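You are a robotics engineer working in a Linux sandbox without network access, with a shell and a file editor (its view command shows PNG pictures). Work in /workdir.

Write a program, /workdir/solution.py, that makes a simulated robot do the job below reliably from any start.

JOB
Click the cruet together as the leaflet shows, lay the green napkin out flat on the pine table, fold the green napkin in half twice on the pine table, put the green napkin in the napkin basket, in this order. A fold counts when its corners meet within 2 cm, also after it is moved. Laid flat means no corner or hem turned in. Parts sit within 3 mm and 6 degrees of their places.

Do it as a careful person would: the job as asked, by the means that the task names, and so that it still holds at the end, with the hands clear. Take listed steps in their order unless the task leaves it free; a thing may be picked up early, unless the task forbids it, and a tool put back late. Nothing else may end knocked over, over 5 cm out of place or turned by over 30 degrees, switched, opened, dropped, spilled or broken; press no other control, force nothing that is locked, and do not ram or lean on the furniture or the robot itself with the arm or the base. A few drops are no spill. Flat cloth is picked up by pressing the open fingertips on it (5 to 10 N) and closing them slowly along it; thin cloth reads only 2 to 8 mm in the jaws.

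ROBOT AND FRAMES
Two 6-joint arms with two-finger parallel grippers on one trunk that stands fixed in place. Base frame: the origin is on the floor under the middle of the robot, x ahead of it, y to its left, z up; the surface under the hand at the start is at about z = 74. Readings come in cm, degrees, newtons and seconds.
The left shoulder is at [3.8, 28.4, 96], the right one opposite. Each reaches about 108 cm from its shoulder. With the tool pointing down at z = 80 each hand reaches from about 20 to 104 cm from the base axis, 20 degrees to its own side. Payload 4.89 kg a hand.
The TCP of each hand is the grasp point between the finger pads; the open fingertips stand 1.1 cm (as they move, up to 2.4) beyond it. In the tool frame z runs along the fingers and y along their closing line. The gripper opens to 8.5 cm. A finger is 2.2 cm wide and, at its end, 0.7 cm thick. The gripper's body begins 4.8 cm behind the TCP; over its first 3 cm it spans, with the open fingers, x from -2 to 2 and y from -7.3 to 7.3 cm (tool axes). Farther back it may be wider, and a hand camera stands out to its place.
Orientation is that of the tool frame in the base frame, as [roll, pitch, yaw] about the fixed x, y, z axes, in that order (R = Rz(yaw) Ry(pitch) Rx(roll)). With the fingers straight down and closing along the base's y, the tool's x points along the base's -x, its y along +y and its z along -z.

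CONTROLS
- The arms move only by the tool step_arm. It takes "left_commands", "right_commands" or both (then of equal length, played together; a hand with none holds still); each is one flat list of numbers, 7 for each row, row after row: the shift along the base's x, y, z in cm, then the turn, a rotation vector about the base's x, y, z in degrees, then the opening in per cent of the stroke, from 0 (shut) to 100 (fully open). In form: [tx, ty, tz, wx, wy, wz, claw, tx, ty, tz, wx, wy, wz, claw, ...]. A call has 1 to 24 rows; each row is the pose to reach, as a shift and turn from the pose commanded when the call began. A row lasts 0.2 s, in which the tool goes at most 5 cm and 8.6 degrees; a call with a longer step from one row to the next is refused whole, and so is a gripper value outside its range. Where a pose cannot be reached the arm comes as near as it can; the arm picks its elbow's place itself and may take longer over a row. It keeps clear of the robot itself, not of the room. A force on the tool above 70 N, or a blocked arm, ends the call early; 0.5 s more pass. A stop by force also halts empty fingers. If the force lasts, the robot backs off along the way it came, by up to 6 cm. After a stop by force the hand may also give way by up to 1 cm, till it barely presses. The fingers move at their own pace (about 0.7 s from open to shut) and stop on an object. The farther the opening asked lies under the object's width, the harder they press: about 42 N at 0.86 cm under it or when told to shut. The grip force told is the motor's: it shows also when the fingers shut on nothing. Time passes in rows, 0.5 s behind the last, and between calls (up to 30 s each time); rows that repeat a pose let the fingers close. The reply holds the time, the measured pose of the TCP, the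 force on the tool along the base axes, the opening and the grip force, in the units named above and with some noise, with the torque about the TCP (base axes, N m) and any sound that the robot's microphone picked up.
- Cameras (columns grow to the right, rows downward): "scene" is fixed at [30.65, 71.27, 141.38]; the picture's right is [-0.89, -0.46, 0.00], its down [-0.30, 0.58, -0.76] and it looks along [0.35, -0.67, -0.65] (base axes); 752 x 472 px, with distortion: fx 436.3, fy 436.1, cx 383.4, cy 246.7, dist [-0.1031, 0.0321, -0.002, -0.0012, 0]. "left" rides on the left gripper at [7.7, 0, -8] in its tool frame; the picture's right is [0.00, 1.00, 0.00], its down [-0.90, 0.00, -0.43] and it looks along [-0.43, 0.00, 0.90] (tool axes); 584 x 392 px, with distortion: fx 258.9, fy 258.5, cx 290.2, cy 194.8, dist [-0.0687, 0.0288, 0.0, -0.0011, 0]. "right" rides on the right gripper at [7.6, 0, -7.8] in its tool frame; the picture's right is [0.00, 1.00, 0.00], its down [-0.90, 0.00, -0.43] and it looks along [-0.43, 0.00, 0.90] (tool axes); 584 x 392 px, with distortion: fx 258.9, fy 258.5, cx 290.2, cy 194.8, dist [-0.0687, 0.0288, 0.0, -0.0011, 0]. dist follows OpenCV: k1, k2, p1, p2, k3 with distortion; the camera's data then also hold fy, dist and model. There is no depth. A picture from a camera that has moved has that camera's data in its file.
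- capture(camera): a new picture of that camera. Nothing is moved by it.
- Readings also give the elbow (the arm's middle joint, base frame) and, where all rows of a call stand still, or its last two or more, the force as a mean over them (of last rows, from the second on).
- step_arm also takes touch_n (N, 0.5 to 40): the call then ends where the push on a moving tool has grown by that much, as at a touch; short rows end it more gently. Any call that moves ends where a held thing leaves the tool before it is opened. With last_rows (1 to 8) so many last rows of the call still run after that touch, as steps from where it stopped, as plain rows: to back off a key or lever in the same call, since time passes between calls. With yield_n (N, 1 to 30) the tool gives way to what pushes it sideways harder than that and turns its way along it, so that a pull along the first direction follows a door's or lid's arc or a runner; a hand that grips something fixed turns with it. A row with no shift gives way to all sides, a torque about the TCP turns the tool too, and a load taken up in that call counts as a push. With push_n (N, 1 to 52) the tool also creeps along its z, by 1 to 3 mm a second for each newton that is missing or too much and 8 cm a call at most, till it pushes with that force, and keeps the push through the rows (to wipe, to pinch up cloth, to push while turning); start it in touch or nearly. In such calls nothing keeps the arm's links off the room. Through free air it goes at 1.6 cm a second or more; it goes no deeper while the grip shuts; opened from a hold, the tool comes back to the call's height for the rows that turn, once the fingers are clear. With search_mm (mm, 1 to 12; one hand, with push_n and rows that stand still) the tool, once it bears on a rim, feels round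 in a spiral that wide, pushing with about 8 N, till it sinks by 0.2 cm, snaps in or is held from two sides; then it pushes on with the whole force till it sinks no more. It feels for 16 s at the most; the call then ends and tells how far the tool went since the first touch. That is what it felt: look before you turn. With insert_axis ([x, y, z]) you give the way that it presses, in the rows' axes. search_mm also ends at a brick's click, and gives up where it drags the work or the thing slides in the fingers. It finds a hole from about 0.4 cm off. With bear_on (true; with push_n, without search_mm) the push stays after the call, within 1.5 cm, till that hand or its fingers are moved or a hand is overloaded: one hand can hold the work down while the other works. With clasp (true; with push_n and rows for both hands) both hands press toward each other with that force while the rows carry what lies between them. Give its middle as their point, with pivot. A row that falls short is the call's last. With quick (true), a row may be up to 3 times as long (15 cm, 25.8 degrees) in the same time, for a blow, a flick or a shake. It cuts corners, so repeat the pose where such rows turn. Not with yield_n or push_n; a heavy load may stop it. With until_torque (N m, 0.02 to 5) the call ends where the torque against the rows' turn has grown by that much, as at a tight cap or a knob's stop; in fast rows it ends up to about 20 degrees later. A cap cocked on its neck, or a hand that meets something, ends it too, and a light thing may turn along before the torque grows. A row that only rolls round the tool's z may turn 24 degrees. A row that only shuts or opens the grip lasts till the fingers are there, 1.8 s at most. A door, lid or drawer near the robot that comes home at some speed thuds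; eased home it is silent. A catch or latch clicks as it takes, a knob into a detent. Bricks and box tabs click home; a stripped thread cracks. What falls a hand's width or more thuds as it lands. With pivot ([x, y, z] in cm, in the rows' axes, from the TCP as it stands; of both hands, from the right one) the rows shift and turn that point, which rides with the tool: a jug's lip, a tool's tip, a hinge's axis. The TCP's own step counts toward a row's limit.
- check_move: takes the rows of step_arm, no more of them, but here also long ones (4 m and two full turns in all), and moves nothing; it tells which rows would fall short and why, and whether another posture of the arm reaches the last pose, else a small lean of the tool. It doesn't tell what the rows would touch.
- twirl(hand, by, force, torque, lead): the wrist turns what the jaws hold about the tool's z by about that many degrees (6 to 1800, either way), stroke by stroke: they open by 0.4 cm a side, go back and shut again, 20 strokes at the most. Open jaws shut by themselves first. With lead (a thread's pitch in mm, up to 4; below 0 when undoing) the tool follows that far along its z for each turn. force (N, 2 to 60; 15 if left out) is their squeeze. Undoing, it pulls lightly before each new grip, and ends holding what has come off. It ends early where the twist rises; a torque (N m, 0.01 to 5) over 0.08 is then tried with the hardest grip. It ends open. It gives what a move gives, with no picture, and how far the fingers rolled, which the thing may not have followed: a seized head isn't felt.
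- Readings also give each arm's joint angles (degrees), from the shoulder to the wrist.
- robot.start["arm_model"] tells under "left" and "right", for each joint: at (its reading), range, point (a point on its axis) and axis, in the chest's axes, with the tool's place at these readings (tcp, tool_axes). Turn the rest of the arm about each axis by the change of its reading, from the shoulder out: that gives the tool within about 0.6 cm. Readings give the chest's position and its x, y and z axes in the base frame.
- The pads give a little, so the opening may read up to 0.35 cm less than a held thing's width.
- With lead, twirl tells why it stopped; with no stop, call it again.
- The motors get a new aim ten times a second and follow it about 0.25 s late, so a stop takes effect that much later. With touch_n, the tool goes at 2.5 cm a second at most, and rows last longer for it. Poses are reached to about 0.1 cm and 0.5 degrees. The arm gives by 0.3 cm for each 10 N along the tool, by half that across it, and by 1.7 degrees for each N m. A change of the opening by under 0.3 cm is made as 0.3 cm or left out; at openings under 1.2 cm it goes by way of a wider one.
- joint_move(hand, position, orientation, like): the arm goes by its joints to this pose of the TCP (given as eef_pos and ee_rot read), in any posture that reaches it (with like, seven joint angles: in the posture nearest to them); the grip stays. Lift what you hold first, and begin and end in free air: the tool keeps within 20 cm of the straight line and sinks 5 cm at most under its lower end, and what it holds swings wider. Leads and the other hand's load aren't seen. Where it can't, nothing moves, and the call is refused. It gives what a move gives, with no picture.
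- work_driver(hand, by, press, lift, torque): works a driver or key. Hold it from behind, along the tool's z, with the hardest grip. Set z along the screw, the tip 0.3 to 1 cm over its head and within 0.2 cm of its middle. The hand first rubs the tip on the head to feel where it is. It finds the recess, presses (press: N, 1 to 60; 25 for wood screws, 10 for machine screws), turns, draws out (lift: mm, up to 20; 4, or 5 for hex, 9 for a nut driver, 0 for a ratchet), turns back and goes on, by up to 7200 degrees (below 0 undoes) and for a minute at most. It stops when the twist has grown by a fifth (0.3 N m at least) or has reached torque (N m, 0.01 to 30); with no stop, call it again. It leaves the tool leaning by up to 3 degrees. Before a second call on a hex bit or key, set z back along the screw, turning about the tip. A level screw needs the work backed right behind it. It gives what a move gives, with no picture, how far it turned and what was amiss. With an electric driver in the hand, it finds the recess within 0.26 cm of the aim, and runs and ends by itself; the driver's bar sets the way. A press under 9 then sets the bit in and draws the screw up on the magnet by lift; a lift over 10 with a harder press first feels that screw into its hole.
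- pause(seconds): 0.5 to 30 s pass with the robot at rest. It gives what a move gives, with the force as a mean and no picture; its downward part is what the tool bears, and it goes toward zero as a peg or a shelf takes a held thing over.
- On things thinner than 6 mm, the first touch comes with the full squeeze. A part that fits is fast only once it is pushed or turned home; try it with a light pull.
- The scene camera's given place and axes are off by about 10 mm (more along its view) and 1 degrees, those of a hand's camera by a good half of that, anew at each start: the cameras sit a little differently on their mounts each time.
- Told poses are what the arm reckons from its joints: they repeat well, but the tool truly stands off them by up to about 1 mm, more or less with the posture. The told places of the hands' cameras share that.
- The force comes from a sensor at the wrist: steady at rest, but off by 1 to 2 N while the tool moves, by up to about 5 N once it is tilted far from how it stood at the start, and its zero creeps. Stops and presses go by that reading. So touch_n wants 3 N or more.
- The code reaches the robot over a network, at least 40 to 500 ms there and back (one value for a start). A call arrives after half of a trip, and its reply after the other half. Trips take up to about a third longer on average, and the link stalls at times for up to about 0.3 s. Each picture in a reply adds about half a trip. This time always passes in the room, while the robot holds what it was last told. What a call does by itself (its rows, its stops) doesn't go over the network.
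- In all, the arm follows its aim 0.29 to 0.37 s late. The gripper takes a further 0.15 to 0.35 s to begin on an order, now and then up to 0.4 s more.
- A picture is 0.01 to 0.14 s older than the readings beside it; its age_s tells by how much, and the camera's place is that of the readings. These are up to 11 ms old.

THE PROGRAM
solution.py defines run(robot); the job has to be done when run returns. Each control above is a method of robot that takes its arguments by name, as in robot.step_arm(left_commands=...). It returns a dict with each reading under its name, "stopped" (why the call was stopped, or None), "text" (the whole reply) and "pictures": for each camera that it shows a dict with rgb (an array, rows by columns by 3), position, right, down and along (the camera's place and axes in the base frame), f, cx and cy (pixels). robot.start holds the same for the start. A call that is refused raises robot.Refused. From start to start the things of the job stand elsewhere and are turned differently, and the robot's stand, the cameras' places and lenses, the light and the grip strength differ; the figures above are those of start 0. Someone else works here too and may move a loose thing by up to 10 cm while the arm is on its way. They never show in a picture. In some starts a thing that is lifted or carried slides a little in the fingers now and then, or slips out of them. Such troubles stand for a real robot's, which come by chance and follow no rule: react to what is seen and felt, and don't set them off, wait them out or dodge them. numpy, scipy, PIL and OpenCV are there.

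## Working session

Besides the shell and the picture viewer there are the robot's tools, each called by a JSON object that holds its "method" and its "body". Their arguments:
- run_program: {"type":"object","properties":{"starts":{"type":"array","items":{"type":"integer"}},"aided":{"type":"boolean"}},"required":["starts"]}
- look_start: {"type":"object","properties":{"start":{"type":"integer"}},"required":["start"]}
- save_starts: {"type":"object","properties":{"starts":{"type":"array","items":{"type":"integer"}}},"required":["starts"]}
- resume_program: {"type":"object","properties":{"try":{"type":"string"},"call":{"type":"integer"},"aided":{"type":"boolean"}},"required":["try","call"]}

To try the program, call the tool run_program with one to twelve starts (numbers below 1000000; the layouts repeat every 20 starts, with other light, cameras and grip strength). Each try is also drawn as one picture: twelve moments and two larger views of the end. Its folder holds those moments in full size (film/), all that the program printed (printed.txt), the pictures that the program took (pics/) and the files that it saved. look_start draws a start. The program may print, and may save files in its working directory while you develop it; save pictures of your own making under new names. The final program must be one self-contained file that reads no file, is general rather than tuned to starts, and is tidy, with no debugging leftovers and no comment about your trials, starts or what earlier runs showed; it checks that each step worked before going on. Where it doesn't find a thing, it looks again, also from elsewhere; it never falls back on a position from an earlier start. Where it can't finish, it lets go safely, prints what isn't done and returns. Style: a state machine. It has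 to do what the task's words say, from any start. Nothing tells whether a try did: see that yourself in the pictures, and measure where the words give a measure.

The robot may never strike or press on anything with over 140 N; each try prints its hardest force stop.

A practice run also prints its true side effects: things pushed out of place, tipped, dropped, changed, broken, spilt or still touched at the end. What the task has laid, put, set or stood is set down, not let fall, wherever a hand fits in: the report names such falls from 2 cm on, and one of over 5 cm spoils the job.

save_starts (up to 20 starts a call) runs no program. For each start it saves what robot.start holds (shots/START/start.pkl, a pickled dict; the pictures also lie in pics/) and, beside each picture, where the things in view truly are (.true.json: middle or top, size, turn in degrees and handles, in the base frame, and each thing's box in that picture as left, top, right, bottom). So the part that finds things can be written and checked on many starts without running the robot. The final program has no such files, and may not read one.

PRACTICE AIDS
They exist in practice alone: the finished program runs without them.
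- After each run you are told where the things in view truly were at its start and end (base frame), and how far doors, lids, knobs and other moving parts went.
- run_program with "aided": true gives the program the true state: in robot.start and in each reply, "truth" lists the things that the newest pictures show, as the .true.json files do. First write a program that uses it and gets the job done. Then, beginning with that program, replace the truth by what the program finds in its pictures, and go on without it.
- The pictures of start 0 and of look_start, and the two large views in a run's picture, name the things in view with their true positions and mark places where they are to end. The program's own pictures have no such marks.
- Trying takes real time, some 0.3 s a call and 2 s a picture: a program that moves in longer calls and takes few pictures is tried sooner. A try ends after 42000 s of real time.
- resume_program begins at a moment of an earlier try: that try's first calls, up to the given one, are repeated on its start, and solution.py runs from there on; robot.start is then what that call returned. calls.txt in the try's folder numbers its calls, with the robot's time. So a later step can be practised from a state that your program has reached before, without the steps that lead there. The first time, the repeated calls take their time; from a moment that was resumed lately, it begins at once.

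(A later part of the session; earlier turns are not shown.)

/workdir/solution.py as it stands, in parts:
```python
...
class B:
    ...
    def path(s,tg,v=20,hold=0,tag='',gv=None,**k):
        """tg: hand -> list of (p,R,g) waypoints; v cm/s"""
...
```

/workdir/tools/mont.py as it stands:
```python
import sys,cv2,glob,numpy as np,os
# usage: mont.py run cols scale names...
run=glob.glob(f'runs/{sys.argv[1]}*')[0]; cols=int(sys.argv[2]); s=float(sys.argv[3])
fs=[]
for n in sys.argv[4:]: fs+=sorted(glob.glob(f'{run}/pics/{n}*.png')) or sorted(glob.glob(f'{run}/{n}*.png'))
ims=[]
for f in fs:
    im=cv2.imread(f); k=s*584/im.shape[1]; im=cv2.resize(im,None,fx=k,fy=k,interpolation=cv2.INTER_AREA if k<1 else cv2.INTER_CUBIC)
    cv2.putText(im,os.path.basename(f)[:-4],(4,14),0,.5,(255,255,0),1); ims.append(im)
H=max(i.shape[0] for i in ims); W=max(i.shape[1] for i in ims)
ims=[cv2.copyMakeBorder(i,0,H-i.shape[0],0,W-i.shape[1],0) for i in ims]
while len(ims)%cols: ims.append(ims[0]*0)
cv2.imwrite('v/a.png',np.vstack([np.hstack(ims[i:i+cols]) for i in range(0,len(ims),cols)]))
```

{"method": "run_program", "body": {"starts": [0,3,14,5,6,12,15,13], "aided": true}}

```text
start 0: the program ran to its end; ended at 47 s after 24 calls; force stops 0; side effects: none; picture: runs/008_start0/film.png
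truly, at the start (base frame, cm): cruet stand middle [55.7, -12.3, 75.5], turned -4.0 degrees; cruet salt pot middle [63.7, -38.4, 76.9], turned -92.0 degrees; cruet pepper pot middle [63.9, -31.6, 76.9], turned -92.0 degrees; pick holder middle [71.2, -38.7, 77.1], turned -92.0 degrees; cruet handle middle [71.4, -31.9, 80.4], turned -92.0 degrees; white cruet top middle [56.4, -31.3, 75.1], turned -92.0 degrees; black cruet top middle [56.2, -38.1, 75.1], turned -92.0 degrees; green napkin middle [62.0, 8.2, 75.6], its own corners [[72.2, 11.2, 75.0], [68.3, 0.2, 74.1], [66.8, 0.4, 77.2], [47.0, 13.9, 74.1]], 38% lying open; pine table top [87.5, -20.5, 74.0], turned -90.0 degrees; linen basket top [59.5, 32.0, 74.5], turned -92.0 degrees; cruet tray middle [63.8, -35.0, 75.7], turned -92.0 degrees; napkin basket middle [59.5, 32.0, 76.0], turned -92.0 degrees
truly, at the end (base frame, cm): cruet stand middle [75.8, -54.0, 75.5], turned -5.0 degrees; cruet salt pot middle [63.7, -38.4, 76.9], turned -92.0 degrees; cruet pepper pot middle [63.9, -31.6, 76.9], turned -92.0 degrees; pick holder middle [71.2, -38.7, 77.1], turned -92.0 degrees; cruet handle middle [71.4, -31.9, 80.4], turned -92.0 degrees; white cruet top middle [56.4, -31.3, 75.1], turned -92.0 degrees; black cruet top middle [56.2, -38.1, 75.1], turned -92.0 degrees; green napkin middle [61.6, -10.2, 75.2], its own corners [[72.5, -11.0, 74.1], [69.5, -10.9, 76.2], [54.8, -5.9, 75.3], [69.5, -13.7, 76.0]], 29% lying open; pine table top [87.5, -20.5, 74.0], turned -90.0 degrees; linen basket top [59.5, 32.0, 74.5], turned -92.0 degrees; cruet tray middle [63.8, -35.0, 75.7], turned -92.0 degrees; napkin basket middle [59.5, 32.0, 76.0], turned -92.0 degrees; cruet leaflet middle [108.6, -3.0, 87.3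], turned -84.0 degrees

start 3: the program ran to its end; ended at 59 s after 31 calls; force stops 0; side effects: none; picture: runs/008_start3/film.png
truly, at the start (base frame, cm): cruet stand middle [53.6, -14.8, 75.5], turned 118.0 degrees; cruet salt pot middle [53.5, -38.4, 76.9], turned -83.0 degrees; cruet pepper pot middle [52.7, -31.6, 76.9], turned -83.0 degrees; pick holder middle [60.9, -37.4, 77.1], turned -83.0 degrees; cruet handle middle [60.1, -30.7, 80.4], turned -83.0 degrees; white cruet top middle [45.2, -32.5, 75.1], turned -83.0 degrees; black cruet top middle [46.0, -39.3, 75.1], turned -83.0 degrees; green napkin middle [52.0, 8.2, 75.6], its own corners [[62.2, 11.2, 75.0], [58.3, 0.2, 74.1], [56.8, 0.4, 77.2], [37.0, 13.9, 74.1]], 38% lying open; pine table top [77.5, -20.5, 74.0], turned -90.0 degrees; linen basket top [51.7, 32.5, 74.5], turned -90.0 degrees; cruet tray middle [53.1, -35.0, 75.7], turned -83.0 degrees; napkin basket middle [51.7, 32.5, 76.0], turned -90.0 degrees
truly, at the end (base frame, cm): cruet stand middle [65.0, -54.1, 75.5], turned 113.0 degrees; cruet salt pot middle [53.5, -38.4, 76.9], turned -83.0 degrees; cruet pepper pot middle [52.7, -31.6, 76.9], turned -83.0 degrees; pick holder middle [60.9, -37.4, 77.1], turned -83.0 degrees; cruet handle middle [60.1, -30.7, 80.4], turned -83.0 degrees; white cruet top middle [45.2, -32.5, 75.1], turned -83.0 degrees; black cruet top middle [46.0, -39.3, 75.1], turned -83.0 degrees; green napkin middle [50.3, -2.8, 74.6], its own corners [[68.7, 3.0, 74.1], [55.5, -2.7, 74.1], [46.1, -12.7, 76.4], [41.0, 12.3, 74.1]], 63% lying open; pine table top [77.5, -20.5, 74.0], turned -90.0 degrees; linen basket top [51.7, 32.5, 74.5], turned -90.0 degrees; cruet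 tray middle [53.1, -35.0, 75.7], turned -83.0 degrees; napkin basket middle [51.7, 32.5, 76.0], turned -90.0 degrees

start 14: the program ran to its end; ended at 43 s after 24 calls; force stops 0; side effects: none; picture: runs/008_start14/film.png
truly, at the start (base frame, cm): cruet stand middle [53.1, -11.8, 75.5], turned -20.0 degrees; cruet salt pot middle [50.9, -38.3, 76.9], turned -93.0 degrees; cruet pepper pot middle [51.3, -31.5, 76.9], turned -93.0 degrees; pick holder middle [58.4, -38.7, 77.1], turned -93.0 degrees; cruet handle middle [58.8, -31.9, 80.4], turned -93.0 degrees; white cruet top middle [43.8, -31.1, 75.1], turned -93.0 degrees; black cruet top middle [43.5, -37.9, 75.1], turned -93.0 degrees; green napkin middle [52.0, 8.2, 75.6], its own corners [[62.2, 11.2, 75.0], [58.3, 0.2, 74.1], [56.8, 0.4, 77.2], [37.0, 13.9, 74.1]], 38% lying open; pine table top [77.5, -20.5, 74.0], turned -90.0 degrees; linen basket top [50.9, 30.5, 74.5], turned -90.0 degrees; napkin basket middle [50.9, 30.5, 76.0], turned -90.0 degrees; cruet tray middle [51.1, -34.9, 75.7], turned -93.0 degrees
truly, at the end (base frame, cm): cruet stand middle [62.5, -54.0, 75.5], turned -22.0 degrees; cruet salt pot middle [50.9, -38.3, 76.9], turned -93.0 degrees; cruet pepper pot middle [51.3, -31.5, 76.9], turned -93.0 degrees; pick holder middle [58.4, -38.7, 77.1], turned -93.0 degrees; cruet handle middle [58.8, -31.9, 80.4], turned -93.0 degrees; white cruet top middle [43.8, -31.1, 75.1], turned -93.0 degrees; black cruet top middle [43.5, -37.9, 75.1], turned -93.0 degrees; green napkin middle [51.0, -16.5, 75.0], its own corners [[67.0, -7.0, 74.1], [57.2, -15.1, 74.1], [45.5, -13.2, 75.1], [54.2, -20.8, 74.1]], 35% lying open; pine table top [77.5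, -20.5, 74.0], turned -90.0 degrees; linen basket top [50.9, 30.5, 74.5], turned -90.0 degrees; cruet tray middle [51.1, -34.9, 75.7], turned -93.0 degrees; napkin basket middle [50.9, 30.5, 76.0], turned -90.0 degrees

start 5: the program ran to its end; ended at 41 s after 24 calls; force stops 1, the hardest at 70 N; side effects: none; picture: runs/008_start5/film.png
truly, at the start (base frame, cm): cruet stand middle [51.5, -12.9, 75.5], turned 92.0 degrees; cruet salt pot middle [51.7, -37.5, 76.9], turned -83.0 degrees; cruet pepper pot middle [50.8, -30.8, 76.9], turned -83.0 degrees; pick holder middle [59.1, -36.5, 77.1], turned -83.0 degrees; cruet handle middle [58.3, -29.8, 80.4], turned -83.0 degrees; white cruet top middle [43.4, -31.7, 75.1], turned -83.0 degrees; black cruet top middle [44.3, -38.5, 75.1], turned -83.0 degrees; green napkin middle [52.0, 8.2, 75.6], its own corners [[62.2, 11.2, 75.0], [58.3, 0.2, 74.1], [56.8, 0.4, 77.2], [37.0, 13.9, 74.1]], 38% lying open; pine table top [77.5, -20.5, 74.0], turned -90.0 degrees; linen basket top [51.0, 31.4, 74.5], turned -88.0 degrees; cruet tray middle [51.3, -34.1, 75.7], turned -83.0 degrees; napkin basket middle [51.0, 31.4, 76.0], turned -88.0 degrees
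truly, at the end (base frame, cm): cruet stand middle [65.8, -12.9, 75.5], turned 92.0 degrees; cruet salt pot middle [51.7, -37.5, 76.9], turned -83.0 degrees; cruet pepper pot middle [50.8, -30.8, 76.9], turned -83.0 degrees; pick holder middle [59.1, -36.5, 77.1], turned -83.0 degrees; cruet handle middle [58.3, -29.8, 80.4], turned -83.0 degrees; white cruet top middle [43.4, -31.7, 75.1], turned -83.0 degrees; black cruet top middle [44.3, -38.5, 75.1], turned -83.0 degrees; green napkin middle [51.8, -14.7, 75.3], its own corners [[67.7, -6.2, 75.0], [45.1, -11.0, 75.4], [46.5, -11.6, 74.3], [58.8, -27.0, 76.5]], 49% lying open; pine table top [77.5, -20.5, 74.0], turned -90.0 degrees; linen basket top [51.0, 31.4, 74.5], turned -88.0 degrees; cruet tray middle [51.3, -34.1, 75.7], turned -83.0 degrees; napkin basket middle [51.0, 31.4, 76.0], turned -88.0 degrees

start 6: the program ran to its end; ended at 43 s after 23 calls; force stops 1, the hardest at 70 N; side effects: none; picture: runs/008_start6/film.png
truly, at the start (base frame, cm): cruet stand middle [62.5, -19.9, 75.5], turned -32.0 degrees; cruet salt pot middle [56.0, -42.8, 76.9], turned -94.0 degrees; cruet pepper pot middle [56.5, -36.0, 76.9], turned -94.0 degrees; pick holder middle [63.5, -43.3, 77.1], turned -94.0 degrees; cruet handle middle [64.0, -36.5, 80.4], turned -94.0 degrees; white cruet top middle [49.0, -35.5, 75.1], turned -94.0 degrees; black cruet top middle [48.6, -42.3, 75.1], turned -94.0 degrees; green napkin middle [57.0, 3.2, 75.6], its own corners [[67.2, 6.2, 75.0], [63.3, -4.8, 74.1], [61.8, -4.6, 77.2], [42.0, 8.9, 74.1]], 38% lying open; pine table top [82.5, -25.5, 74.0], turned -90.0 degrees; linen basket top [56.3, 27.3, 74.5], turned -90.0 degrees; cruet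 tray middle [56.3, -39.4, 75.7], turned -94.0 degrees; napkin basket middle [56.3, 27.3, 76.0], turned -90.0 degrees
truly, at the end (base frame, cm): cruet stand middle [73.2, -19.9, 75.5], turned -27.0 degrees; cruet salt pot middle [56.0, -42.8, 76.9], turned -94.0 degrees; cruet pepper pot middle [56.5, -36.0, 76.9], turned -94.0 degrees; pick holder middle [63.5, -43.3, 77.1], turned -94.0 degrees; cruet handle middle [64.0, -36.5, 80.4], turned -94.0 degrees; white cruet top middle [49.0, -35.5, 75.1], turned -94.0 degrees; black cruet top middle [48.6, -42.3, 75.1], turned -94.0 degrees; green napkin middle [53.7, -7.2, 75.1], its own corners [[71.4, -1.6, 75.5], [49.9, -11.4, 77.7], [50.8, -12.4, 75.7], [52.9, 6.0, 74.1]], 43% lying open; pine table top [82.5, -25.5, 74.0], turned -90.0 degrees; linen basket top [56.3, 27.3, 74.5], turned -90.0 degrees; cruet tray middle [56.3, -39.4, 75.7], turned -94.0 degrees; napkin basket middle [56.3, 27.3, 76.0], turned -90.0 degrees

start 12: the program ran to its end; ended at 46 s after 23 calls; force stops 0; side effects: none; picture: runs/008_start12/film.png
truly, at the start (base frame, cm): cruet stand middle [58.6, -21.5, 75.5], turned 72.0 degrees; cruet salt pot middle [57.4, -42.2, 76.9], turned -84.0 degrees; cruet pepper pot middle [56.6, -35.4, 76.9], turned -84.0 degrees; pick holder middle [64.8, -41.3, 77.1], turned -84.0 degrees; cruet handle middle [64.1, -34.6, 80.4], turned -84.0 degrees; white cruet top middle [49.2, -36.2, 75.1], turned -84.0 degrees; black cruet top middle [49.9, -43.0, 75.1], turned -84.0 degrees; green napkin middle [57.0, 3.2, 75.6], its own corners [[67.2, 6.2, 75.0], [63.3, -4.8, 74.1], [61.8, -4.6, 77.2], [42.0, 8.9, 74.1]], 38% lying open; pine table top [82.5, -25.5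, 74.0], turned -90.0 degrees; linen basket top [54.7, 26.6, 74.5], turned -93.0 degrees; cruet tray middle [57.0, -38.8, 75.7], turned -84.0 degrees; napkin basket middle [54.7, 26.6, 76.0], turned -93.0 degrees
truly, at the end (base frame, cm): cruet stand middle [69.0, -57.8, 75.5], turned 67.0 degrees; cruet salt pot middle [57.4, -42.2, 76.9], turned -84.0 degrees; cruet pepper pot middle [56.6, -35.4, 76.9], turned -84.0 degrees; pick holder middle [64.8, -41.3, 77.1], turned -84.0 degrees; cruet handle middle [64.1, -34.6, 80.4], turned -84.0 degrees; white cruet top middle [49.2, -36.2, 75.1], turned -84.0 degrees; black cruet top middle [49.9, -43.0, 75.1], turned -84.0 degrees; green napkin middle [55.6, -10.4, 74.6], its own corners [[72.6, -0.3, 74.1], [62.7, -24.5, 74.4], [52.3, -15.0, 75.4], [51.3, 2.6, 74.2]], 67% lying open; pine table top [82.5, -25.5, 74.0], turned -90.0 degrees; linen basket top [54.7, 26.6, 74.5], turned -93.0 degrees; cruet tray middle [57.0, -38.8, 75.7], turned -84.0 degrees; napkin basket middle [54.7, 26.6, 76.0], turned -93.0 degrees; cruet leaflet middle [105.6, -4.4, 87.3], turned -78.0 degrees

start 15: the program ran to its end; ended at 45 s after 23 calls; force stops 0; side effects: none; picture: runs/008_start15/film.png
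truly, at the start (base frame, cm): cruet stand middle [56.0, -17.4, 75.5], turned -65.0 degrees; cruet salt pot middle [54.5, -44.1, 76.9], turned -85.0 degrees; cruet pepper pot middle [54.0, -37.4, 76.9], turned -85.0 degrees; pick holder middle [62.0, -43.5, 77.1], turned -85.0 degrees; cruet handle middle [61.4, -36.8, 80.4], turned -85.0 degrees; white cruet top middle [46.5, -38.0, 75.1], turned -85.0 degrees; black cruet top middle [47.0, -44.7, 75.1], turned -85.0 degrees; green napkin middle [52.0, 3.2, 75.6], its own corners [[62.2, 6.2, 75.0], [58.3, -4.8, 74.1], [56.8, -4.6, 77.2], [37.0, 8.9, 74.1]], 38% lying open; pine table top [77.5, -25.5, 74.0], turned -90.0 degrees; linen basket top [50.2, 27.1, 74.5], turned -88.0 degrees; cruet tray middle [54.2, -40.8, 75.7], turned -85.0 degrees; napkin basket middle [50.2, 27.1, 76.0], turned -88.0 degrees; cruet leaflet middle [98.4, -6.0, 87.3], turned -105.0 degrees
truly, at the end (base frame, cm): cruet stand middle [66.0, -59.8, 75.5], turned -67.0 degrees; cruet salt pot middle [54.5, -44.1, 76.9], turned -85.0 degrees; cruet pepper pot middle [54.0, -37.4, 76.9], turned -85.0 degrees; pick holder middle [62.0, -43.5, 77.1], turned -85.0 degrees; cruet handle middle [61.4, -36.8, 80.4], turned -85.0 degrees; white cruet top middle [46.5, -38.0, 75.1], turned -85.0 degrees; black cruet top middle [47.0, -44.7, 75.1], turned -85.0 degrees; green napkin middle [53.9, -20.4, 74.9], its own corners [[71.4, -18.6, 74.1], [61.2, -23.1, 74.3], [45.7, -16.2, 75.1], [58.6, -22.5, 74.1]], 38% lying open; pine table top [77.5, -25.5, 74.0], turned -90.0 degrees; linen basket top [50.2, 27.1, 74.5], turned -88.0 degrees; cruet tray middle [54.2, -40.8, 75.7], turned -85.0 degrees; cruet leaflet middle [98.4, -6.0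, 87.3], turned -105.0 degrees; napkin basket middle [50.2, 27.1, 76.0], turned -88.0 degrees

start 13: the program ran to its end; ended at 52 s after 24 calls; force stops 1, the hardest at 70 N; side effects: none; picture: runs/008_start13/film.png
truly, at the start (base frame, cm): cruet stand middle [60.8, -18.3, 75.5], turned 90.0 degrees; cruet salt pot middle [55.4, -42.0, 76.9], turned -94.0 degrees; cruet pepper pot middle [55.9, -35.2, 76.9], turned -94.0 degrees; pick holder middle [62.9, -42.6, 77.1], turned -94.0 degrees; cruet handle middle [63.4, -35.8, 80.4], turned -94.0 degrees; white cruet top middle [48.4, -34.7, 75.1], turned -94.0 degrees; black cruet top middle [47.9, -41.5, 75.1], turned -94.0 degrees; green napkin middle [57.0, 3.2, 75.6], its own corners [[67.2, 6.2, 75.0], [63.3, -4.8, 74.1], [61.8, -4.6, 77.2], [42.0, 8.9, 74.1]], 38% lying open; pine table top [82.5, -25.5, 74.0], turned -90.0 degrees; linen basket top [56.1, 23.9, 74.5], turned -90.0 degrees; napkin basket middle [56.1, 23.9, 76.0], turned -90.0 degrees; cruet tray middle [55.6, -38.6, 75.7], turned -94.0 degrees
truly, at the end (base frame, cm): cruet stand middle [73.3, -18.4, 75.5], turned 90.0 degrees; cruet salt pot middle [55.4, -42.0, 76.9], turned -94.0 degrees; cruet pepper pot middle [55.9, -35.2, 76.9], turned -94.0 degrees; pick holder middle [62.9, -42.6, 77.1], turned -94.0 degrees; cruet handle middle [63.4, -35.8, 80.4], turned -94.0 degrees; white cruet top middle [48.4, -34.7, 75.1], turned -94.0 degrees; black cruet top middle [47.9, -41.5, 75.1], turned -94.0 degrees; green napkin middle [56.0, -18.5, 74.7], its own corners [[65.7, -17.1, 74.1], [64.0, -21.3, 75.4], [52.0, -18.9, 74.4], [61.5, -16.8, 74.1]], 29% lying open; pine table top [82.5, -25.5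, 74.0], turned -90.0 degrees; linen basket top [56.1, 23.9, 74.5], turned -90.0 degrees; cruet tray middle [55.6, -38.6, 75.7], turned -94.0 degrees; napkin basket middle [56.1, 23.9, 76.0], turned -90.0 degrees; cruet leaflet middle [105.2, -8.0, 87.3], turned -103.0 degrees
```

```bash
cd /workdir; for r in runs/008*; do grep -E "^[0-9]|FLAT|FAIL|AFTER|half|SHORT|TEST|TRY|left the" $r/log.txt | sed -E 's/ \[[0-9., -]*\] F\[[^]]*\]//g; s/\[\[.*\]\] open/open/; s/ t=[0-9.]* real=[0-9]*//' | cut -c1-120; done
```

```text
0 3 7 3 un
#12 TRY l w0.07 g41.3 r w0.16 g42.2  
half 10.48
  NAP FLAT open 0.29 top 78.5 d [3.7, 15.6, 16.7, 4.5, 18.5, 2.8] {}
12 4 7 1 air
#12 TRY l w0.13 g28.4 r w0.19 g28.6  
half 10.27
  NAP FLAT open 0.67 top 77.4 d [26.1, 14.1, 17.7, 21.5, 25.1, 29.4] {}
13 6 7 1 un
#12 TRY l w0.1 g33.1 r w0.21 g32.6  ['stops so far: 1, the hardest at 70 N']
half 10.305
  NAP FLAT open 0.29 top 78.2 d [4.7, 12.3, 9.7, 4.2, 13.8, 5.3] {}
14 5 7 3 un
#12 TRY l w0.17 g36.0 r w0.2 g35.5  
#14  l w0.0 g29.0 r w0.17 g36.0 stopped in row 12 (left hand): the held thing left the tool; the comma 
half 14.5
  NAP FLAT open 0.35 top 77.7 d [12.7, 11.9, 11.6, 18.8, 22.4, 6.4] {}
15 2.5 7 1 air
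#12 TRY l w0.15 g37.1 r w0.15 g37.9  
#14  l w0.0 g26.4 r w0.15 g37.4 stopped in row 12 (left hand): the held thing left the tool; the comma 
half 14.5
  NAP FLAT open 0.38 top 77.3 d [11.2, 17.0, 14.4, 13.4, 25.8, 2.7] {}
3 4 7 3 un
#12 TRY l w0.0 g21.8 r w0.2 g30.4  
#19 TRY l w0.09 g29.7  
half 10.81
#26  l w0.0 g24.4 r w0.2 g30.2 stopped in row 20 (left hand): the held thing left the tool; the comma 
  NAP FLAT open 0.63 top 76.8 d [14.4, 13.9, 25.6, 29.2, 27.6, 20.9] {}
5 4 4 3 un
#12 TRY l w0.16 g28.4 r w0.19 g28.8  ['stops so far: 1, the hardest at 70 N']
#14  l w0.0 g23.3 r w0.19 g29.0 stopped in row 10 (left hand): the held thing left the tool; the comma ['stops so far: 1
half 14.5
  NAP FLAT open 0.49 top 78.9 d [23.1, 1.9, 19.8, 22.7, 21.9, 21.1] {}
6 4 10 3 air
#12 TRY l w0.12 g33.5 r w0.2 g33.7  ['stops so far: 1, the hardest at 70 N']
half 10.385
  NAP FLAT open 0.43 top 78.7 d [23.7, 2.4, 18.6, 20.0, 23.3, 18.0] {}
```

```bash
cd /workdir; sed -n '3,5p;11,22p' runs/008_start6/log.txt | cut -c1-230; echo; sed -n '13,20p' runs/008_start12/log.txt | cut -c1-230; ls runs/008_start12/pics runs/008_start3/pics | grep png | tr '\n' ' '; python3 tools/mont.py 008_start12 3 0.9 019 021 023 02[6-9] film/05 film/06
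```

```text
#3  t=3.5 real=10 r [62.48, -19.86, 78.73] F[-0.8, 0.1, 1.4] w1.56 g33.8  
#4 slide t=5.3 real=16 r [73.53, -19.85, 78.73] F[-0.7, -1.0, 1.6] w1.52 g33.7 stopped in row 5 (right hand): the force on the tool passed its limit  ['stops so far: 1, the hardest at 70 N']
#5  t=6.8 real=21 r [73.53, -19.85, 78.72] F[0.4, -0.2, 0.2] w3.0 g0.0  ['stops so far: 1, the hardest at 70 N']
#11 pinch t=17.6 real=109 l [44.43, 6.5, 76.52] F[0.0, -0.2, 2.9] w0.12 g34.1 r [60.06, -2.68, 76.58] F[-0.7, -0.7, 6.5] w0.2 g33.5  ['stops so far: 1, the hardest at 70 N']
#12 TRY t=18.7 real=125 l [44.42, 6.48, 77.27] F[-0.2, 0.0, -0.1] w0.12 g33.5 r [60.01, -2.71, 77.22] F[0.0, -0.5, 1.0] w0.2 g33.7  ['stops so far: 1, the hardest at 70 N']
#13 lift t=21.2 real=166 l [44.42, 6.58, 107.31] F[-0.1, -0.1, 0.0] w0.12 g33.7 r [59.97, -2.7, 107.25] F[-0.3, 0.2, -0.2] w0.2 g34.3  ['stops so far: 1, the hardest at 70 N']
#14  t=24.6 real=223 l [56.31, 6.75, 107.93] F[-1.6, -18.3, 0.8] w0.08 g31.8 r [56.43, -14.22, 107.82] F[1.8, 17.5, -1.1] w0.24 g33.6  ['stops so far: 1, the hardest at 70 N']
#15 stretch t=25.9 real=245 l [56.39, 6.59, 107.96] F[-1.1, -8.0, 0.4] w0.08 g32.5 r [56.45, -14.18, 107.83] F[0.5, 7.8, 0.5] w0.24 g34.1 stopped in row 3 (left hand): the force on the tool changed by as much ['stops so far: 1, th
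half 10.385
  NAP  [[62.0, 0.8, 83.9], [56.6, -10.9, 103.8], [56.7, -11.3, 105.0], [56.5, 7.4, 101.8]] open 0.19 top 107.6 d [23.7, 1.3, 19.0, 19.9, 24.9, 18.4] {}
#17  t=29.0 real=296 l [83.55, 6.56, 106.94] F[-1.0, -5.2, -0.1] w0.08 g31.9 r [83.51, -13.83, 106.98] F[0.6, 4.9, 0.7] w0.24 g34.0  ['stops so far: 1, the hardest at 70 N']
  NAP  [[91.1, 3.1, 83.9], [85.3, -10.6, 103.2], [84.7, -11.0, 104.6], [85.8, 7.4, 101.3]] open 0.18 top 106.8 d [24.4, 1.6, 18.7, 18.7, 25.9, 18.1] {}
#19  t=34.4 real=388 l [48.57, 6.48, 76.84] F[-0.1, -4.6, 0.7] w0.08 g31.6 r [48.76, -13.92, 77.27] F[1.3, 2.5, 12.5] w0.28 g33.7  ['stops so far: 1, the hardest at 70 N']
  NAP  [[70.7, -0.6, 74.1], [49.3, -10.7, 74.4], [49.1, -11.3, 74.4], [53.1, 6.5, 74.1]] open 0.38 top 78.4 d [23.7, 0.6, 18.2, 19.0, 24.1, 17.6] {}
#21  t=38.0 real=453 l [48.58, 6.32, 76.88] F[0.3, 0.3, 0.4] w2.96 g0.1 r [48.77, -13.8, 77.5] F[-0.9, -0.2, 1.3] w3.0 g0.0  ['stops so far: 1, the hardest at 70 N']

#13 lift t=26.2 real=189 l [44.39, 6.51, 107.39] F[0.0, -0.3, -0.3] w0.13 g28.8 r [59.95, -2.71, 107.17] F[0.1, -0.4, 0.0] w0.19 g28.7  
#14  t=29.4 real=236 l [56.37, 6.02, 107.96] F[-2.7, -19.2, 1.7] w0.13 g28.9 r [56.36, -14.86, 107.77] F[1.6, 18.5, -1.9] w0.26 g28.8  
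#15 stretch t=30.6 real=255 l [56.39, 5.81, 107.93] F[-1.5, -8.2, 0.6] w0.13 g27.9 r [56.4, -14.73, 107.78] F[0.2, 8.1, 0.2] w0.26 g29.4 stopped in row 2 (right hand): the force on the tool changed by as muc 
half 10.27
  NAP  [[62.2, 4.3, 83.3], [54.3, -18.4, 85.8], [56.8, -13.5, 104.3], [57.5, 5.9, 101.7]] open 0.16 top 108.1 d [24.2, 19.3, 19.6, 19.1, 28.1, 29.2] {}
#17  t=33.6 real=300 l [83.56, 5.71, 106.92] F[-1.9, -4.0, -0.6] w0.13 g28.0 r [83.53, -14.44, 107.01] F[1.9, 4.2, 0.0] w0.19 g28.7  
  NAP  [[90.4, 5.5, 83.8], [86.6, -19.2, 85.6], [85.2, -13.4, 103.9], [86.9, 5.9, 101.5]] open 0.19 top 107.3 d [25.1, 19.2, 19.5, 18.0, 28.1, 29.7] {}
#19  t=38.8 real=379 l [48.68, 5.65, 76.84] F[-0.4, -5.8, 0.8] w0.13 g28.8 r [48.7, -14.46, 77.36] F[1.5, 6.1, 10.9] w0.19 g28.7  
000_left.png 000_right.png 000_scene.png 007_scene.png 019_scene.png 021_scene.png 023_scene.png 028_left.png 000_left.png 000_right.png 000_scene.png 007_scene.png 016_scene.png 027_scene.png 029_scene.png 032_scene.png 038_left.png 
```

View /workdir/v/a.png

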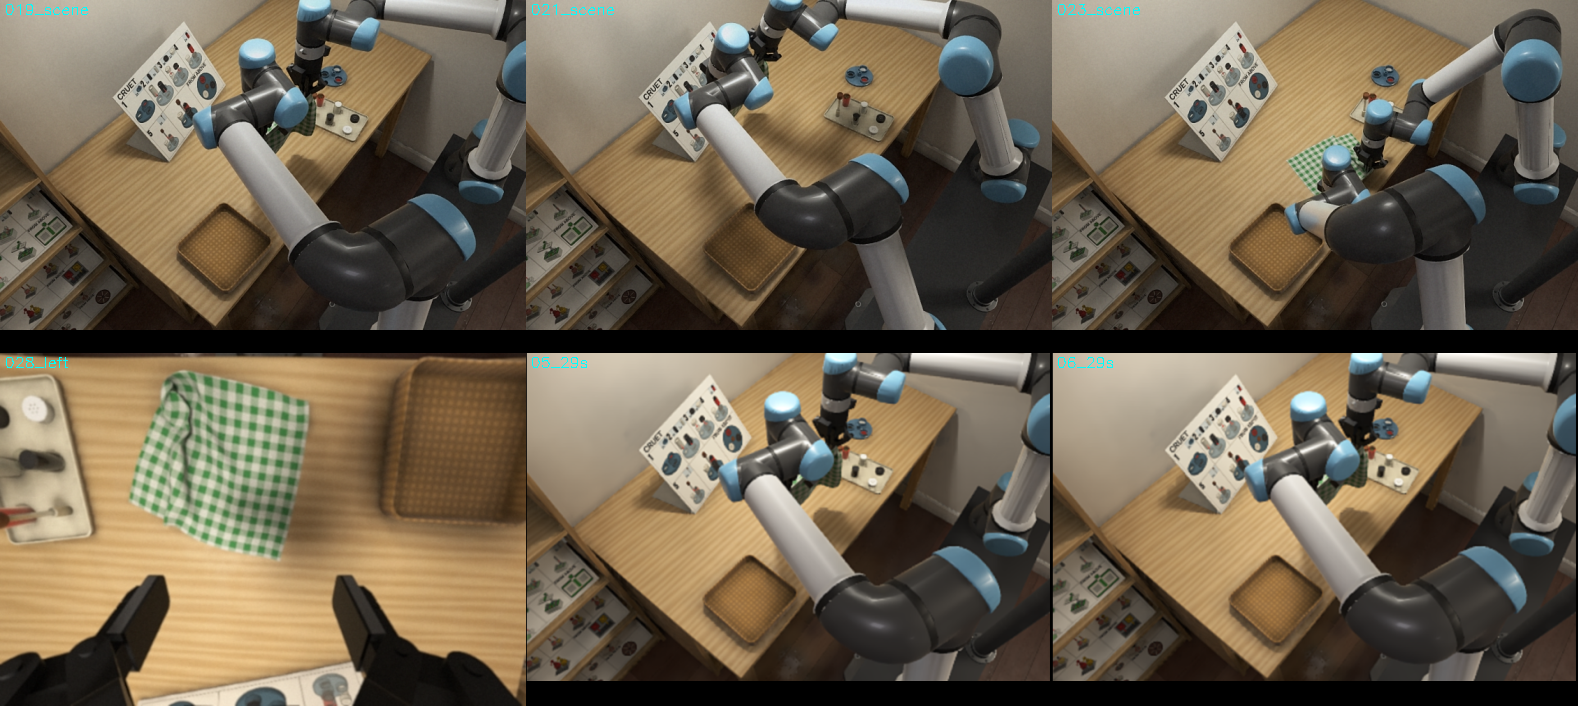

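```bash
cd /workdir
cat > src/00_head.py <<'EOF'
"""Click the cruet together, lay the napkin flat, fold it twice and put it in the basket.

Lengths are in cm, angles in degrees and forces in N, all in the robot's base frame.
"""
from collections import namedtuple

import cv2
import numpy as np
from scipy import ndimage
from scipy.optimize import least_squares
from scipy.spatial.transform import Rotation

LOG = open('log.txt', 'w')  # DEV
def log(*a): print(*[np.round(x, 2).tolist() if isinstance(x, (np.ndarray, float)) else x for x in a], file=LOG, flush=True)  # DEV
TRUTH = {}  # DEV

TABLE = 74.0
HANDS = ('left', 'right')
SIDE = {'left': 1, 'right': -1}
WIDE = 8.5
UP = np.array([0.0, 0.0, 1.0])


class Trouble(Exception):
    """A step cannot be finished."""


def unit(v):
    v = np.asarray(v, float)
    return v / max(np.linalg.norm(v), 1e-9)


def norm(v):
    return float(np.linalg.norm(v))


def heading(degrees):
    return np.array([np.cos(np.radians(degrees)), np.sin(np.radians(degrees))])


def bearing(v):
    return float(np.degrees(np.arctan2(v[1], v[0])))


def across(v):
    """The plane vector v, turned a quarter to the left."""
    return np.array([-v[1], v[0]])


def at(xy, z):
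    return np.array([xy[0], xy[1], z], float)


def wrap(degrees, period=360):
    return (degrees + period / 2) % period - period / 2


EOF
cat > src/10_rig.py <<'EOF'
# ---------------------------------------------------------------- arms

Pose = namedtuple('Pose', 'pos rot opening', defaults=(None, None, None))


def down(yaw=0.0, pitch=0.0, lean=(0.0, 0.0)):
    """Fingers down. At yaw 0 they close along y with the camera toward the robot. A positive
    pitch swings them toward the camera's side; lean swings them toward the base's x and y."""
    turn = Rotation.from_rotvec([lean[1], -lean[0], 0], degrees=True)
    return (turn * Rotation.from_euler('yz', [pitch, yaw], degrees=True)).as_matrix() @ np.diag([-1.0, 1, -1])


def yaw_of(rot):
    return wrap(bearing(rot[:2, 1]) - 90)


def yaw_closing(direction, near=0.0):
    """The yaw nearest to `near` at which the fingers close along the direction."""
    return near + wrap(bearing(direction) - 90 - near, 180)


def tip(opening):
    """How far the fingertips stand beyond the TCP; they swing on an arc as they close."""
    return float(np.sqrt(5.715 ** 2 - (opening / 2 - 0.6) ** 2) - 3.3)


def reach_margin(hand, pos, rot):
    """How much the arm has to spare before it is stretched out."""
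    wrist = pos - 24.2 * rot[:, 2] - [6.0, 42.0 * SIDE[hand], 96.0]
    radial = np.sqrt(max(wrist[0] ** 2 + wrist[1] ** 2 - 12.7 ** 2, 1.0))
    outward = heading(bearing(wrist) + SIDE[hand] * np.degrees(np.arctan2(12.7, radial)))
    link = unit([-rot[2, 2], rot[:2, 2] @ outward])
    return 81.6 - norm(np.array([radial, wrist[2]]) - 10.0 * link)


class Rig:
    """Both arms, moved along absolute poses."""

    ROW = 0.2
    GIVE = 0.02

    def __init__(self, robot):
        self.robot = robot
        self.reply = robot.start
        if 'left_eef_pos' not in self.reply: self.reply = robot.pause(seconds=0.5)  # DEV
        self.aim = {h: Pose(*self.measured(h), 0.0 if self.grip(h) > 5 else self.width(h)) for h in HANDS}
        self.unsure = set()
        self.mount = {h: np.zeros(6) for h in HANDS}
        self.note(robot.start)  # DEV

    def note(self, o):  # DEV
        t = o.get('truth') or []  # DEV
        TRUTH.update({x['name']: x for x in (t['things'] if isinstance(t, dict) else t)})  # DEV

    def measured(self, hand):
        rot = Rotation.from_euler('xyz', self.reply[hand + '_ee_rot'], degrees=True).as_matrix()
        return np.array(self.reply[hand + '_eef_pos']), rot

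    def pos(self, hand):
        return self.measured(hand)[0]

    def force(self, hand):
        return np.array(self.reply[hand + '_ft_force'])

    def width(self, hand):
        return self.reply[hand + '_gripper_width']

    def grip(self, hand):
        return self.reply[hand + '_grasp_force']

    def sounds(self):
        lines = self.reply['text'].lower().split('\n')
        return ' '.join(line for line in lines if not line.startswith(HANDS))

    def move(self, paths, speed=20.0, hold=0, jaw_speed=None, **options):
        """Lead the hands together through their lists of poses; a field left out stays as it is.
        Returns None, or why the move ended early."""
        rows = self._rows(paths, speed, jaw_speed)
        rows += [rows[-1]] * hold
        for first in range(0, len(rows), 24):
            reason = self._play(rows[first:first + 24], options)
            if reason:
                return reason
        return None

    def go(self, hand, pos=None, rot=None, opening=None, **options):
        return self.move({hand: [Pose(pos, rot, opening)]}, **options)

    def shift(self, hands, step, opening=None, **options):
        hands = [hands] if isinstance(hands, str) else hands
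        return self.move({h: [Pose(self.aim[h].pos + step, None, opening)] for h in hands}, **options)

    def go_exactly(self, hand, pos, rot=None, opening=None, speed=15.0):
        """Move through free air and take out what error is left."""
        reason = self.go(hand, pos, rot, opening, speed=speed, hold=2)
        if not reason and norm(self.pos(hand) - pos) > 0.025:
            self.aim[hand] = self.aim[hand]._replace(pos=self.pos(hand))
            reason = self.go(hand, pos, hold=1)
        return reason

    def look(self, camera):
        reply = self.robot.capture(camera=camera)
        self.note(reply)  # DEV
        log('   pic', self.robot._n, camera)  # DEV
        return View(reply['pictures'][camera], self.mount.get(camera), camera)

    def _rows(self, paths, speed, jaw_speed):
        rows, last = [], {h: self.aim[h] for h in paths}
        for poses in zip(*paths.values()):
            goal = {h: Pose(*(old if new is None else new for old, new in zip(last[h], pose)))
                    for h, pose in zip(paths, poses)}
            step = {h: np.asarray(goal[h].pos, float) - last[h].pos for h in paths}
            turn = {h: Rotation.from_matrix(goal[h].rot @ last[h].rot.T).as_rotvec(degrees=True) for h in paths}
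            jaws = {h: goal[h].opening - last[h].opening for h in paths}
            count = max(max(norm(step[h]) / (speed * self.ROW), norm(turn[h]) / 8.0,
                            abs(jaws[h]) / (jaw_speed * self.ROW) if jaw_speed else 0.0) for h in paths)
            count = max(1, int(np.ceil(count - 1e-6)))
            for share in np.arange(1, count + 1) / count:
                rows.append({h: Pose(last[h].pos + share * step[h],
                                     Rotation.from_rotvec(share * turn[h], degrees=True).as_matrix() @ last[h].rot,
                                     last[h].opening + jaws[h] * (share if jaw_speed else 1.0)) for h in paths})
            last = rows[-1]
        return rows

    def _play(self, rows, options):
        commands = {}
        for hand in rows[0]:
            flat, base = [], self.aim[hand]
            for pos, rot, opening in (row[hand] for row in rows):
                turn = Rotation.from_matrix(rot @ base.rot.T).as_rotvec(degrees=True)
                flat += [*(pos - base.pos), *turn, np.clip(100 * opening / WIDE, 0, 100)]
            commands[hand + '_commands'] = [float(x) for x in flat]
        self.reply = self.robot.step_arm(**commands, **options)
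        reason = self.reply['stopped']
        for hand, goal in rows[-1].items():
            pos, rot = self.measured(hand)
            force = self.force(hand)
            loaded = norm(force) > 3
            yielded = pos - self.GIVE * force * loaded
            turned = np.degrees(Rotation.from_matrix(rot @ goal.rot.T).magnitude()) > 3
            short = norm(yielded - goal.pos) > 1.2 or turned
            if self.reply['stopped'] or short or 'push_n' in options:
                goal = Pose(yielded, rot if turned else goal.rot, goal.opening)
                self.unsure.add(hand)
                if short and not reason and 'push_n' not in options:
                    reason = 'fell short'
            elif hand in self.unsure and not loaded:
                goal = goal._replace(pos=pos)
                self.unsure.discard(hand)
            self.aim[hand] = goal
        o = self.reply; extra = [l[:160] for l in o['text'].split('\n') if not l.startswith(('left', 'right', 'chest', 'time', 'stopped', 'stops so'))]  # DEV
        log(f"#{self.robot._n} t={o['time']}", *[f"{h[0]} {o[h+'_eef_pos']} F{o[h+'_ft_force']} w{o[h+'_gripper_width']} g{o[h+'_grasp_force']}" for h in rows[0]], ' '.join(options), (reason or '')[:75], extra or '')  # DEV
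        return reason


EOF
cat > src/20_view.py <<'EOF'
# ---------------------------------------------------------------- cameras

CAMERA_PLACE = np.array([7.7, 0.0, -7.9])
CAMERA_AXIS = np.array([-0.43, 0.0, 0.903])


def camera_pose(target, distance, yaw=0.0, pitch=25.5):
    """The pose at which a hand's camera faces the target; at the default pitch it looks straight down."""
    rot = down(yaw, pitch)
    return Pose(np.asarray(target, float) - rot @ (distance * CAMERA_AXIS + CAMERA_PLACE), rot)


class View:
    """A picture with its camera, corrected by the error of its mount (shift and turn in camera axes)."""

    def __init__(self, picture, mount=None, name=''):
        self.name = name
        self.rgb = np.ascontiguousarray(picture['rgb'])
        self.matrix = np.array([[picture['f'], 0, picture['cx']],
                                [0, picture.get('fy', picture['f']), picture['cy']], [0, 0, 1.0]])
        self.dist = np.array(picture.get('dist', np.zeros(5)), float)
        self.told = np.array(picture['position'], float), np.array([picture[k] for k in ('right', 'down', 'along')]).T
        self.remount(np.zeros(6) if mount is None else mount)

    def remount(self, mount):
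        origin, axes = self.told
        self.origin = origin + axes @ mount[:3]
        self.axes = axes @ Rotation.from_rotvec(mount[3:], degrees=True).as_matrix()

    def project(self, points):
        local = (np.asarray(points, float) - self.origin) @ self.axes
        depth = np.maximum(local[..., 2], 1e-3)
        x, y = np.clip(local[..., 0] / depth, -2, 2), np.clip(local[..., 1] / depth, -2, 2)
        k1, k2, p1, p2, k3 = self.dist
        r = x * x + y * y
        scale = 1 + r * (k1 + r * (k2 + r * k3))
        bent = np.stack([x * scale + 2 * p1 * x * y + p2 * (r + 2 * x * x),
                         y * scale + p1 * (r + 2 * y * y) + 2 * p2 * x * y], -1)
        return bent * np.diag(self.matrix)[:2] + self.matrix[:2, 2]

    def local_rays(self, pixels):
        flat = cv2.undistortPoints(np.asarray(pixels, float).reshape(-1, 1, 2), self.matrix, self.dist)[:, 0]
        rays = np.column_stack([flat, np.ones(len(flat))])
        return rays / np.linalg.norm(rays, axis=1, keepdims=True)

    def on_plane(self, pixels, z):
        rays = self.local_rays(pixels) @ self.axes.T
        return self.origin + rays * ((z - self.origin[2]) / rays[:, 2])[:, None]


EOF
cat > tools/build.py <<'EOF'
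import sys,glob,re
# build.py [final | experiment files...]
mods=sorted(glob.glob('/workdir/src/[0-9][0-9]_*.py'))
s=''.join(open(m).read() for m in mods)
if sys.argv[1:]==['final']:
    s=''.join(l for l in s.splitlines(True) if not l.rstrip().endswith('# DEV'))
    s=re.sub(r'\n{4,}','\n\n\n',s); s=re.sub(r'\n\n\n(    def |TABLE)',r'\n\n\1',s).rstrip()+'\n'
else:
    for x in sys.argv[1:]: s+='\n'+open('/workdir/src/'+x+'.py').read()
open('/workdir/solution.py','w').write(s)
compile(s,'solution.py','exec'); print(len(s.splitlines()),'lines')
EOF
cat > tools/dev.py <<'EOF'
import sys,glob,json,os,types,pickle,numpy as np,cv2
_s=''.join(open(m).read() for m in sorted(glob.glob('/workdir/src/[0-9][0-9]_*.py'))).replace("open('log.txt', 'w')","__import__('sys').stdout if __import__('os').environ.get('V') else open('/dev/null','w')")
exec(compile(_s,'sol','exec'),globals())
def load(path,mount=None):
    d=json.load(open(path.replace('.png','.json'))); d['rgb']=cv2.imread(path)[:,:,::-1].copy()
    return View(d,mount,os.path.basename(path)[4:-4].split('_')[-1])
def truth0(i):
    th={}
    for c in ('scene','left','right'):
        for t in json.load(open(f'/workdir/shots/{i%20}/pics/000_{c}.true.json'))['things']: th[t['name']]=t
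    return th
def sheet(ims,cols,path='/workdir/v/a.png',s=1):
    ims=[np.dstack([i]*3) if i.ndim==2 else i for i in ims]
    ims=[cv2.resize(np.clip(i,0,255).astype(np.uint8),None,fx=s,fy=s,interpolation=cv2.INTER_AREA if s<1 else cv2.INTER_CUBIC) for i in ims]
    H=max(i.shape[0] for i in ims); W=max(i.shape[1] for i in ims)
    ims=[cv2.copyMakeBorder(i,0,H-i.shape[0]+2,0,W-i.shape[1]+2,0) for i in ims]
    while len(ims)%cols: ims.append(ims[0]*0)
    cv2.imwrite(path,np.vstack([np.hstack(ims[i:i+cols]) for i in range(0,len(ims),cols)])[:,:,::-1])
EOF
cat > src/x6.py <<'EOF'
def run(robot):
    r=Rig(robot); T=TRUTH
    r.move({h:[camera_pose([60,y,TABLE],46)._replace(opening=WIDE)] for h,y in(('left',14),('right',-34))},hold=1)
    r.look('left'); r.look('right')
    nap=np.array(T['green napkin']['centre']); s=np.array(T['cruet stand']['centre']); t=np.array(T['cruet tray']['centre'])
    for h,tg in(('left',nap),('right',(nap+s)/2)):
        o='left' if h=='right' else 'right'
        r.go(o,[50,45*SIDE[o],105],down())
        log('CAL',h)
        for yaw,pitch,d in((0,25,28),(45,-8,28),(80,18,28),(0,0,26),(-45,-8,28),(-80,18,28)):
            p=camera_pose(tg,d,yaw,pitch); log('margin',reach_margin(h,p.pos,p.rot))
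            r.move({h:[p]},hold=1); r.look(h)
    h='right'; log('STAND')
    for yaw,pitch,d in((-60,25.5,19),(0,25.5,19),(60,25.5,19),(0,0,19),(0,-20,19)):
        r.move({h:[camera_pose(s,d,yaw,pitch)]},hold=1); r.look(h)
    r.shift(h,UP*12); log('TRAY')
    for yaw,pitch,d in((0,25.5,28),(0,0,30),(-60,25.5,28)):
        r.move({h:[camera_pose(t,d,yaw,pitch)]},hold=1); r.look(h)
    # heights by touch
    y=T['cruet stand']['yaw']; log(T['cruet stand'])
    r.go(h,at(s,95),down(),0.0)
    for name,xy,z in(('tube',s[:2],77.5),('a0',s[:2]+3.6*heading(y+90),77),('ring',s[:2]+5.2*heading(y+90),77),('plate',s[:2]+4.4*heading(y+30),77)):
        r.move({h:[Pose(at(xy,81)),Pose(at(xy,z+2.4),down(yaw_closing(xy-s[:2]+1e-3)))]})
        r.go(h,at(xy,76),speed=2,touch_n=3); log('TOUCH',name,r.pos(h)[2]-2.37,r.force(h)); r.shift(h,UP*3)
    r.shift(h,UP*10)
EOF
python3 tools/build.py x6
```

```text
288 lines
```

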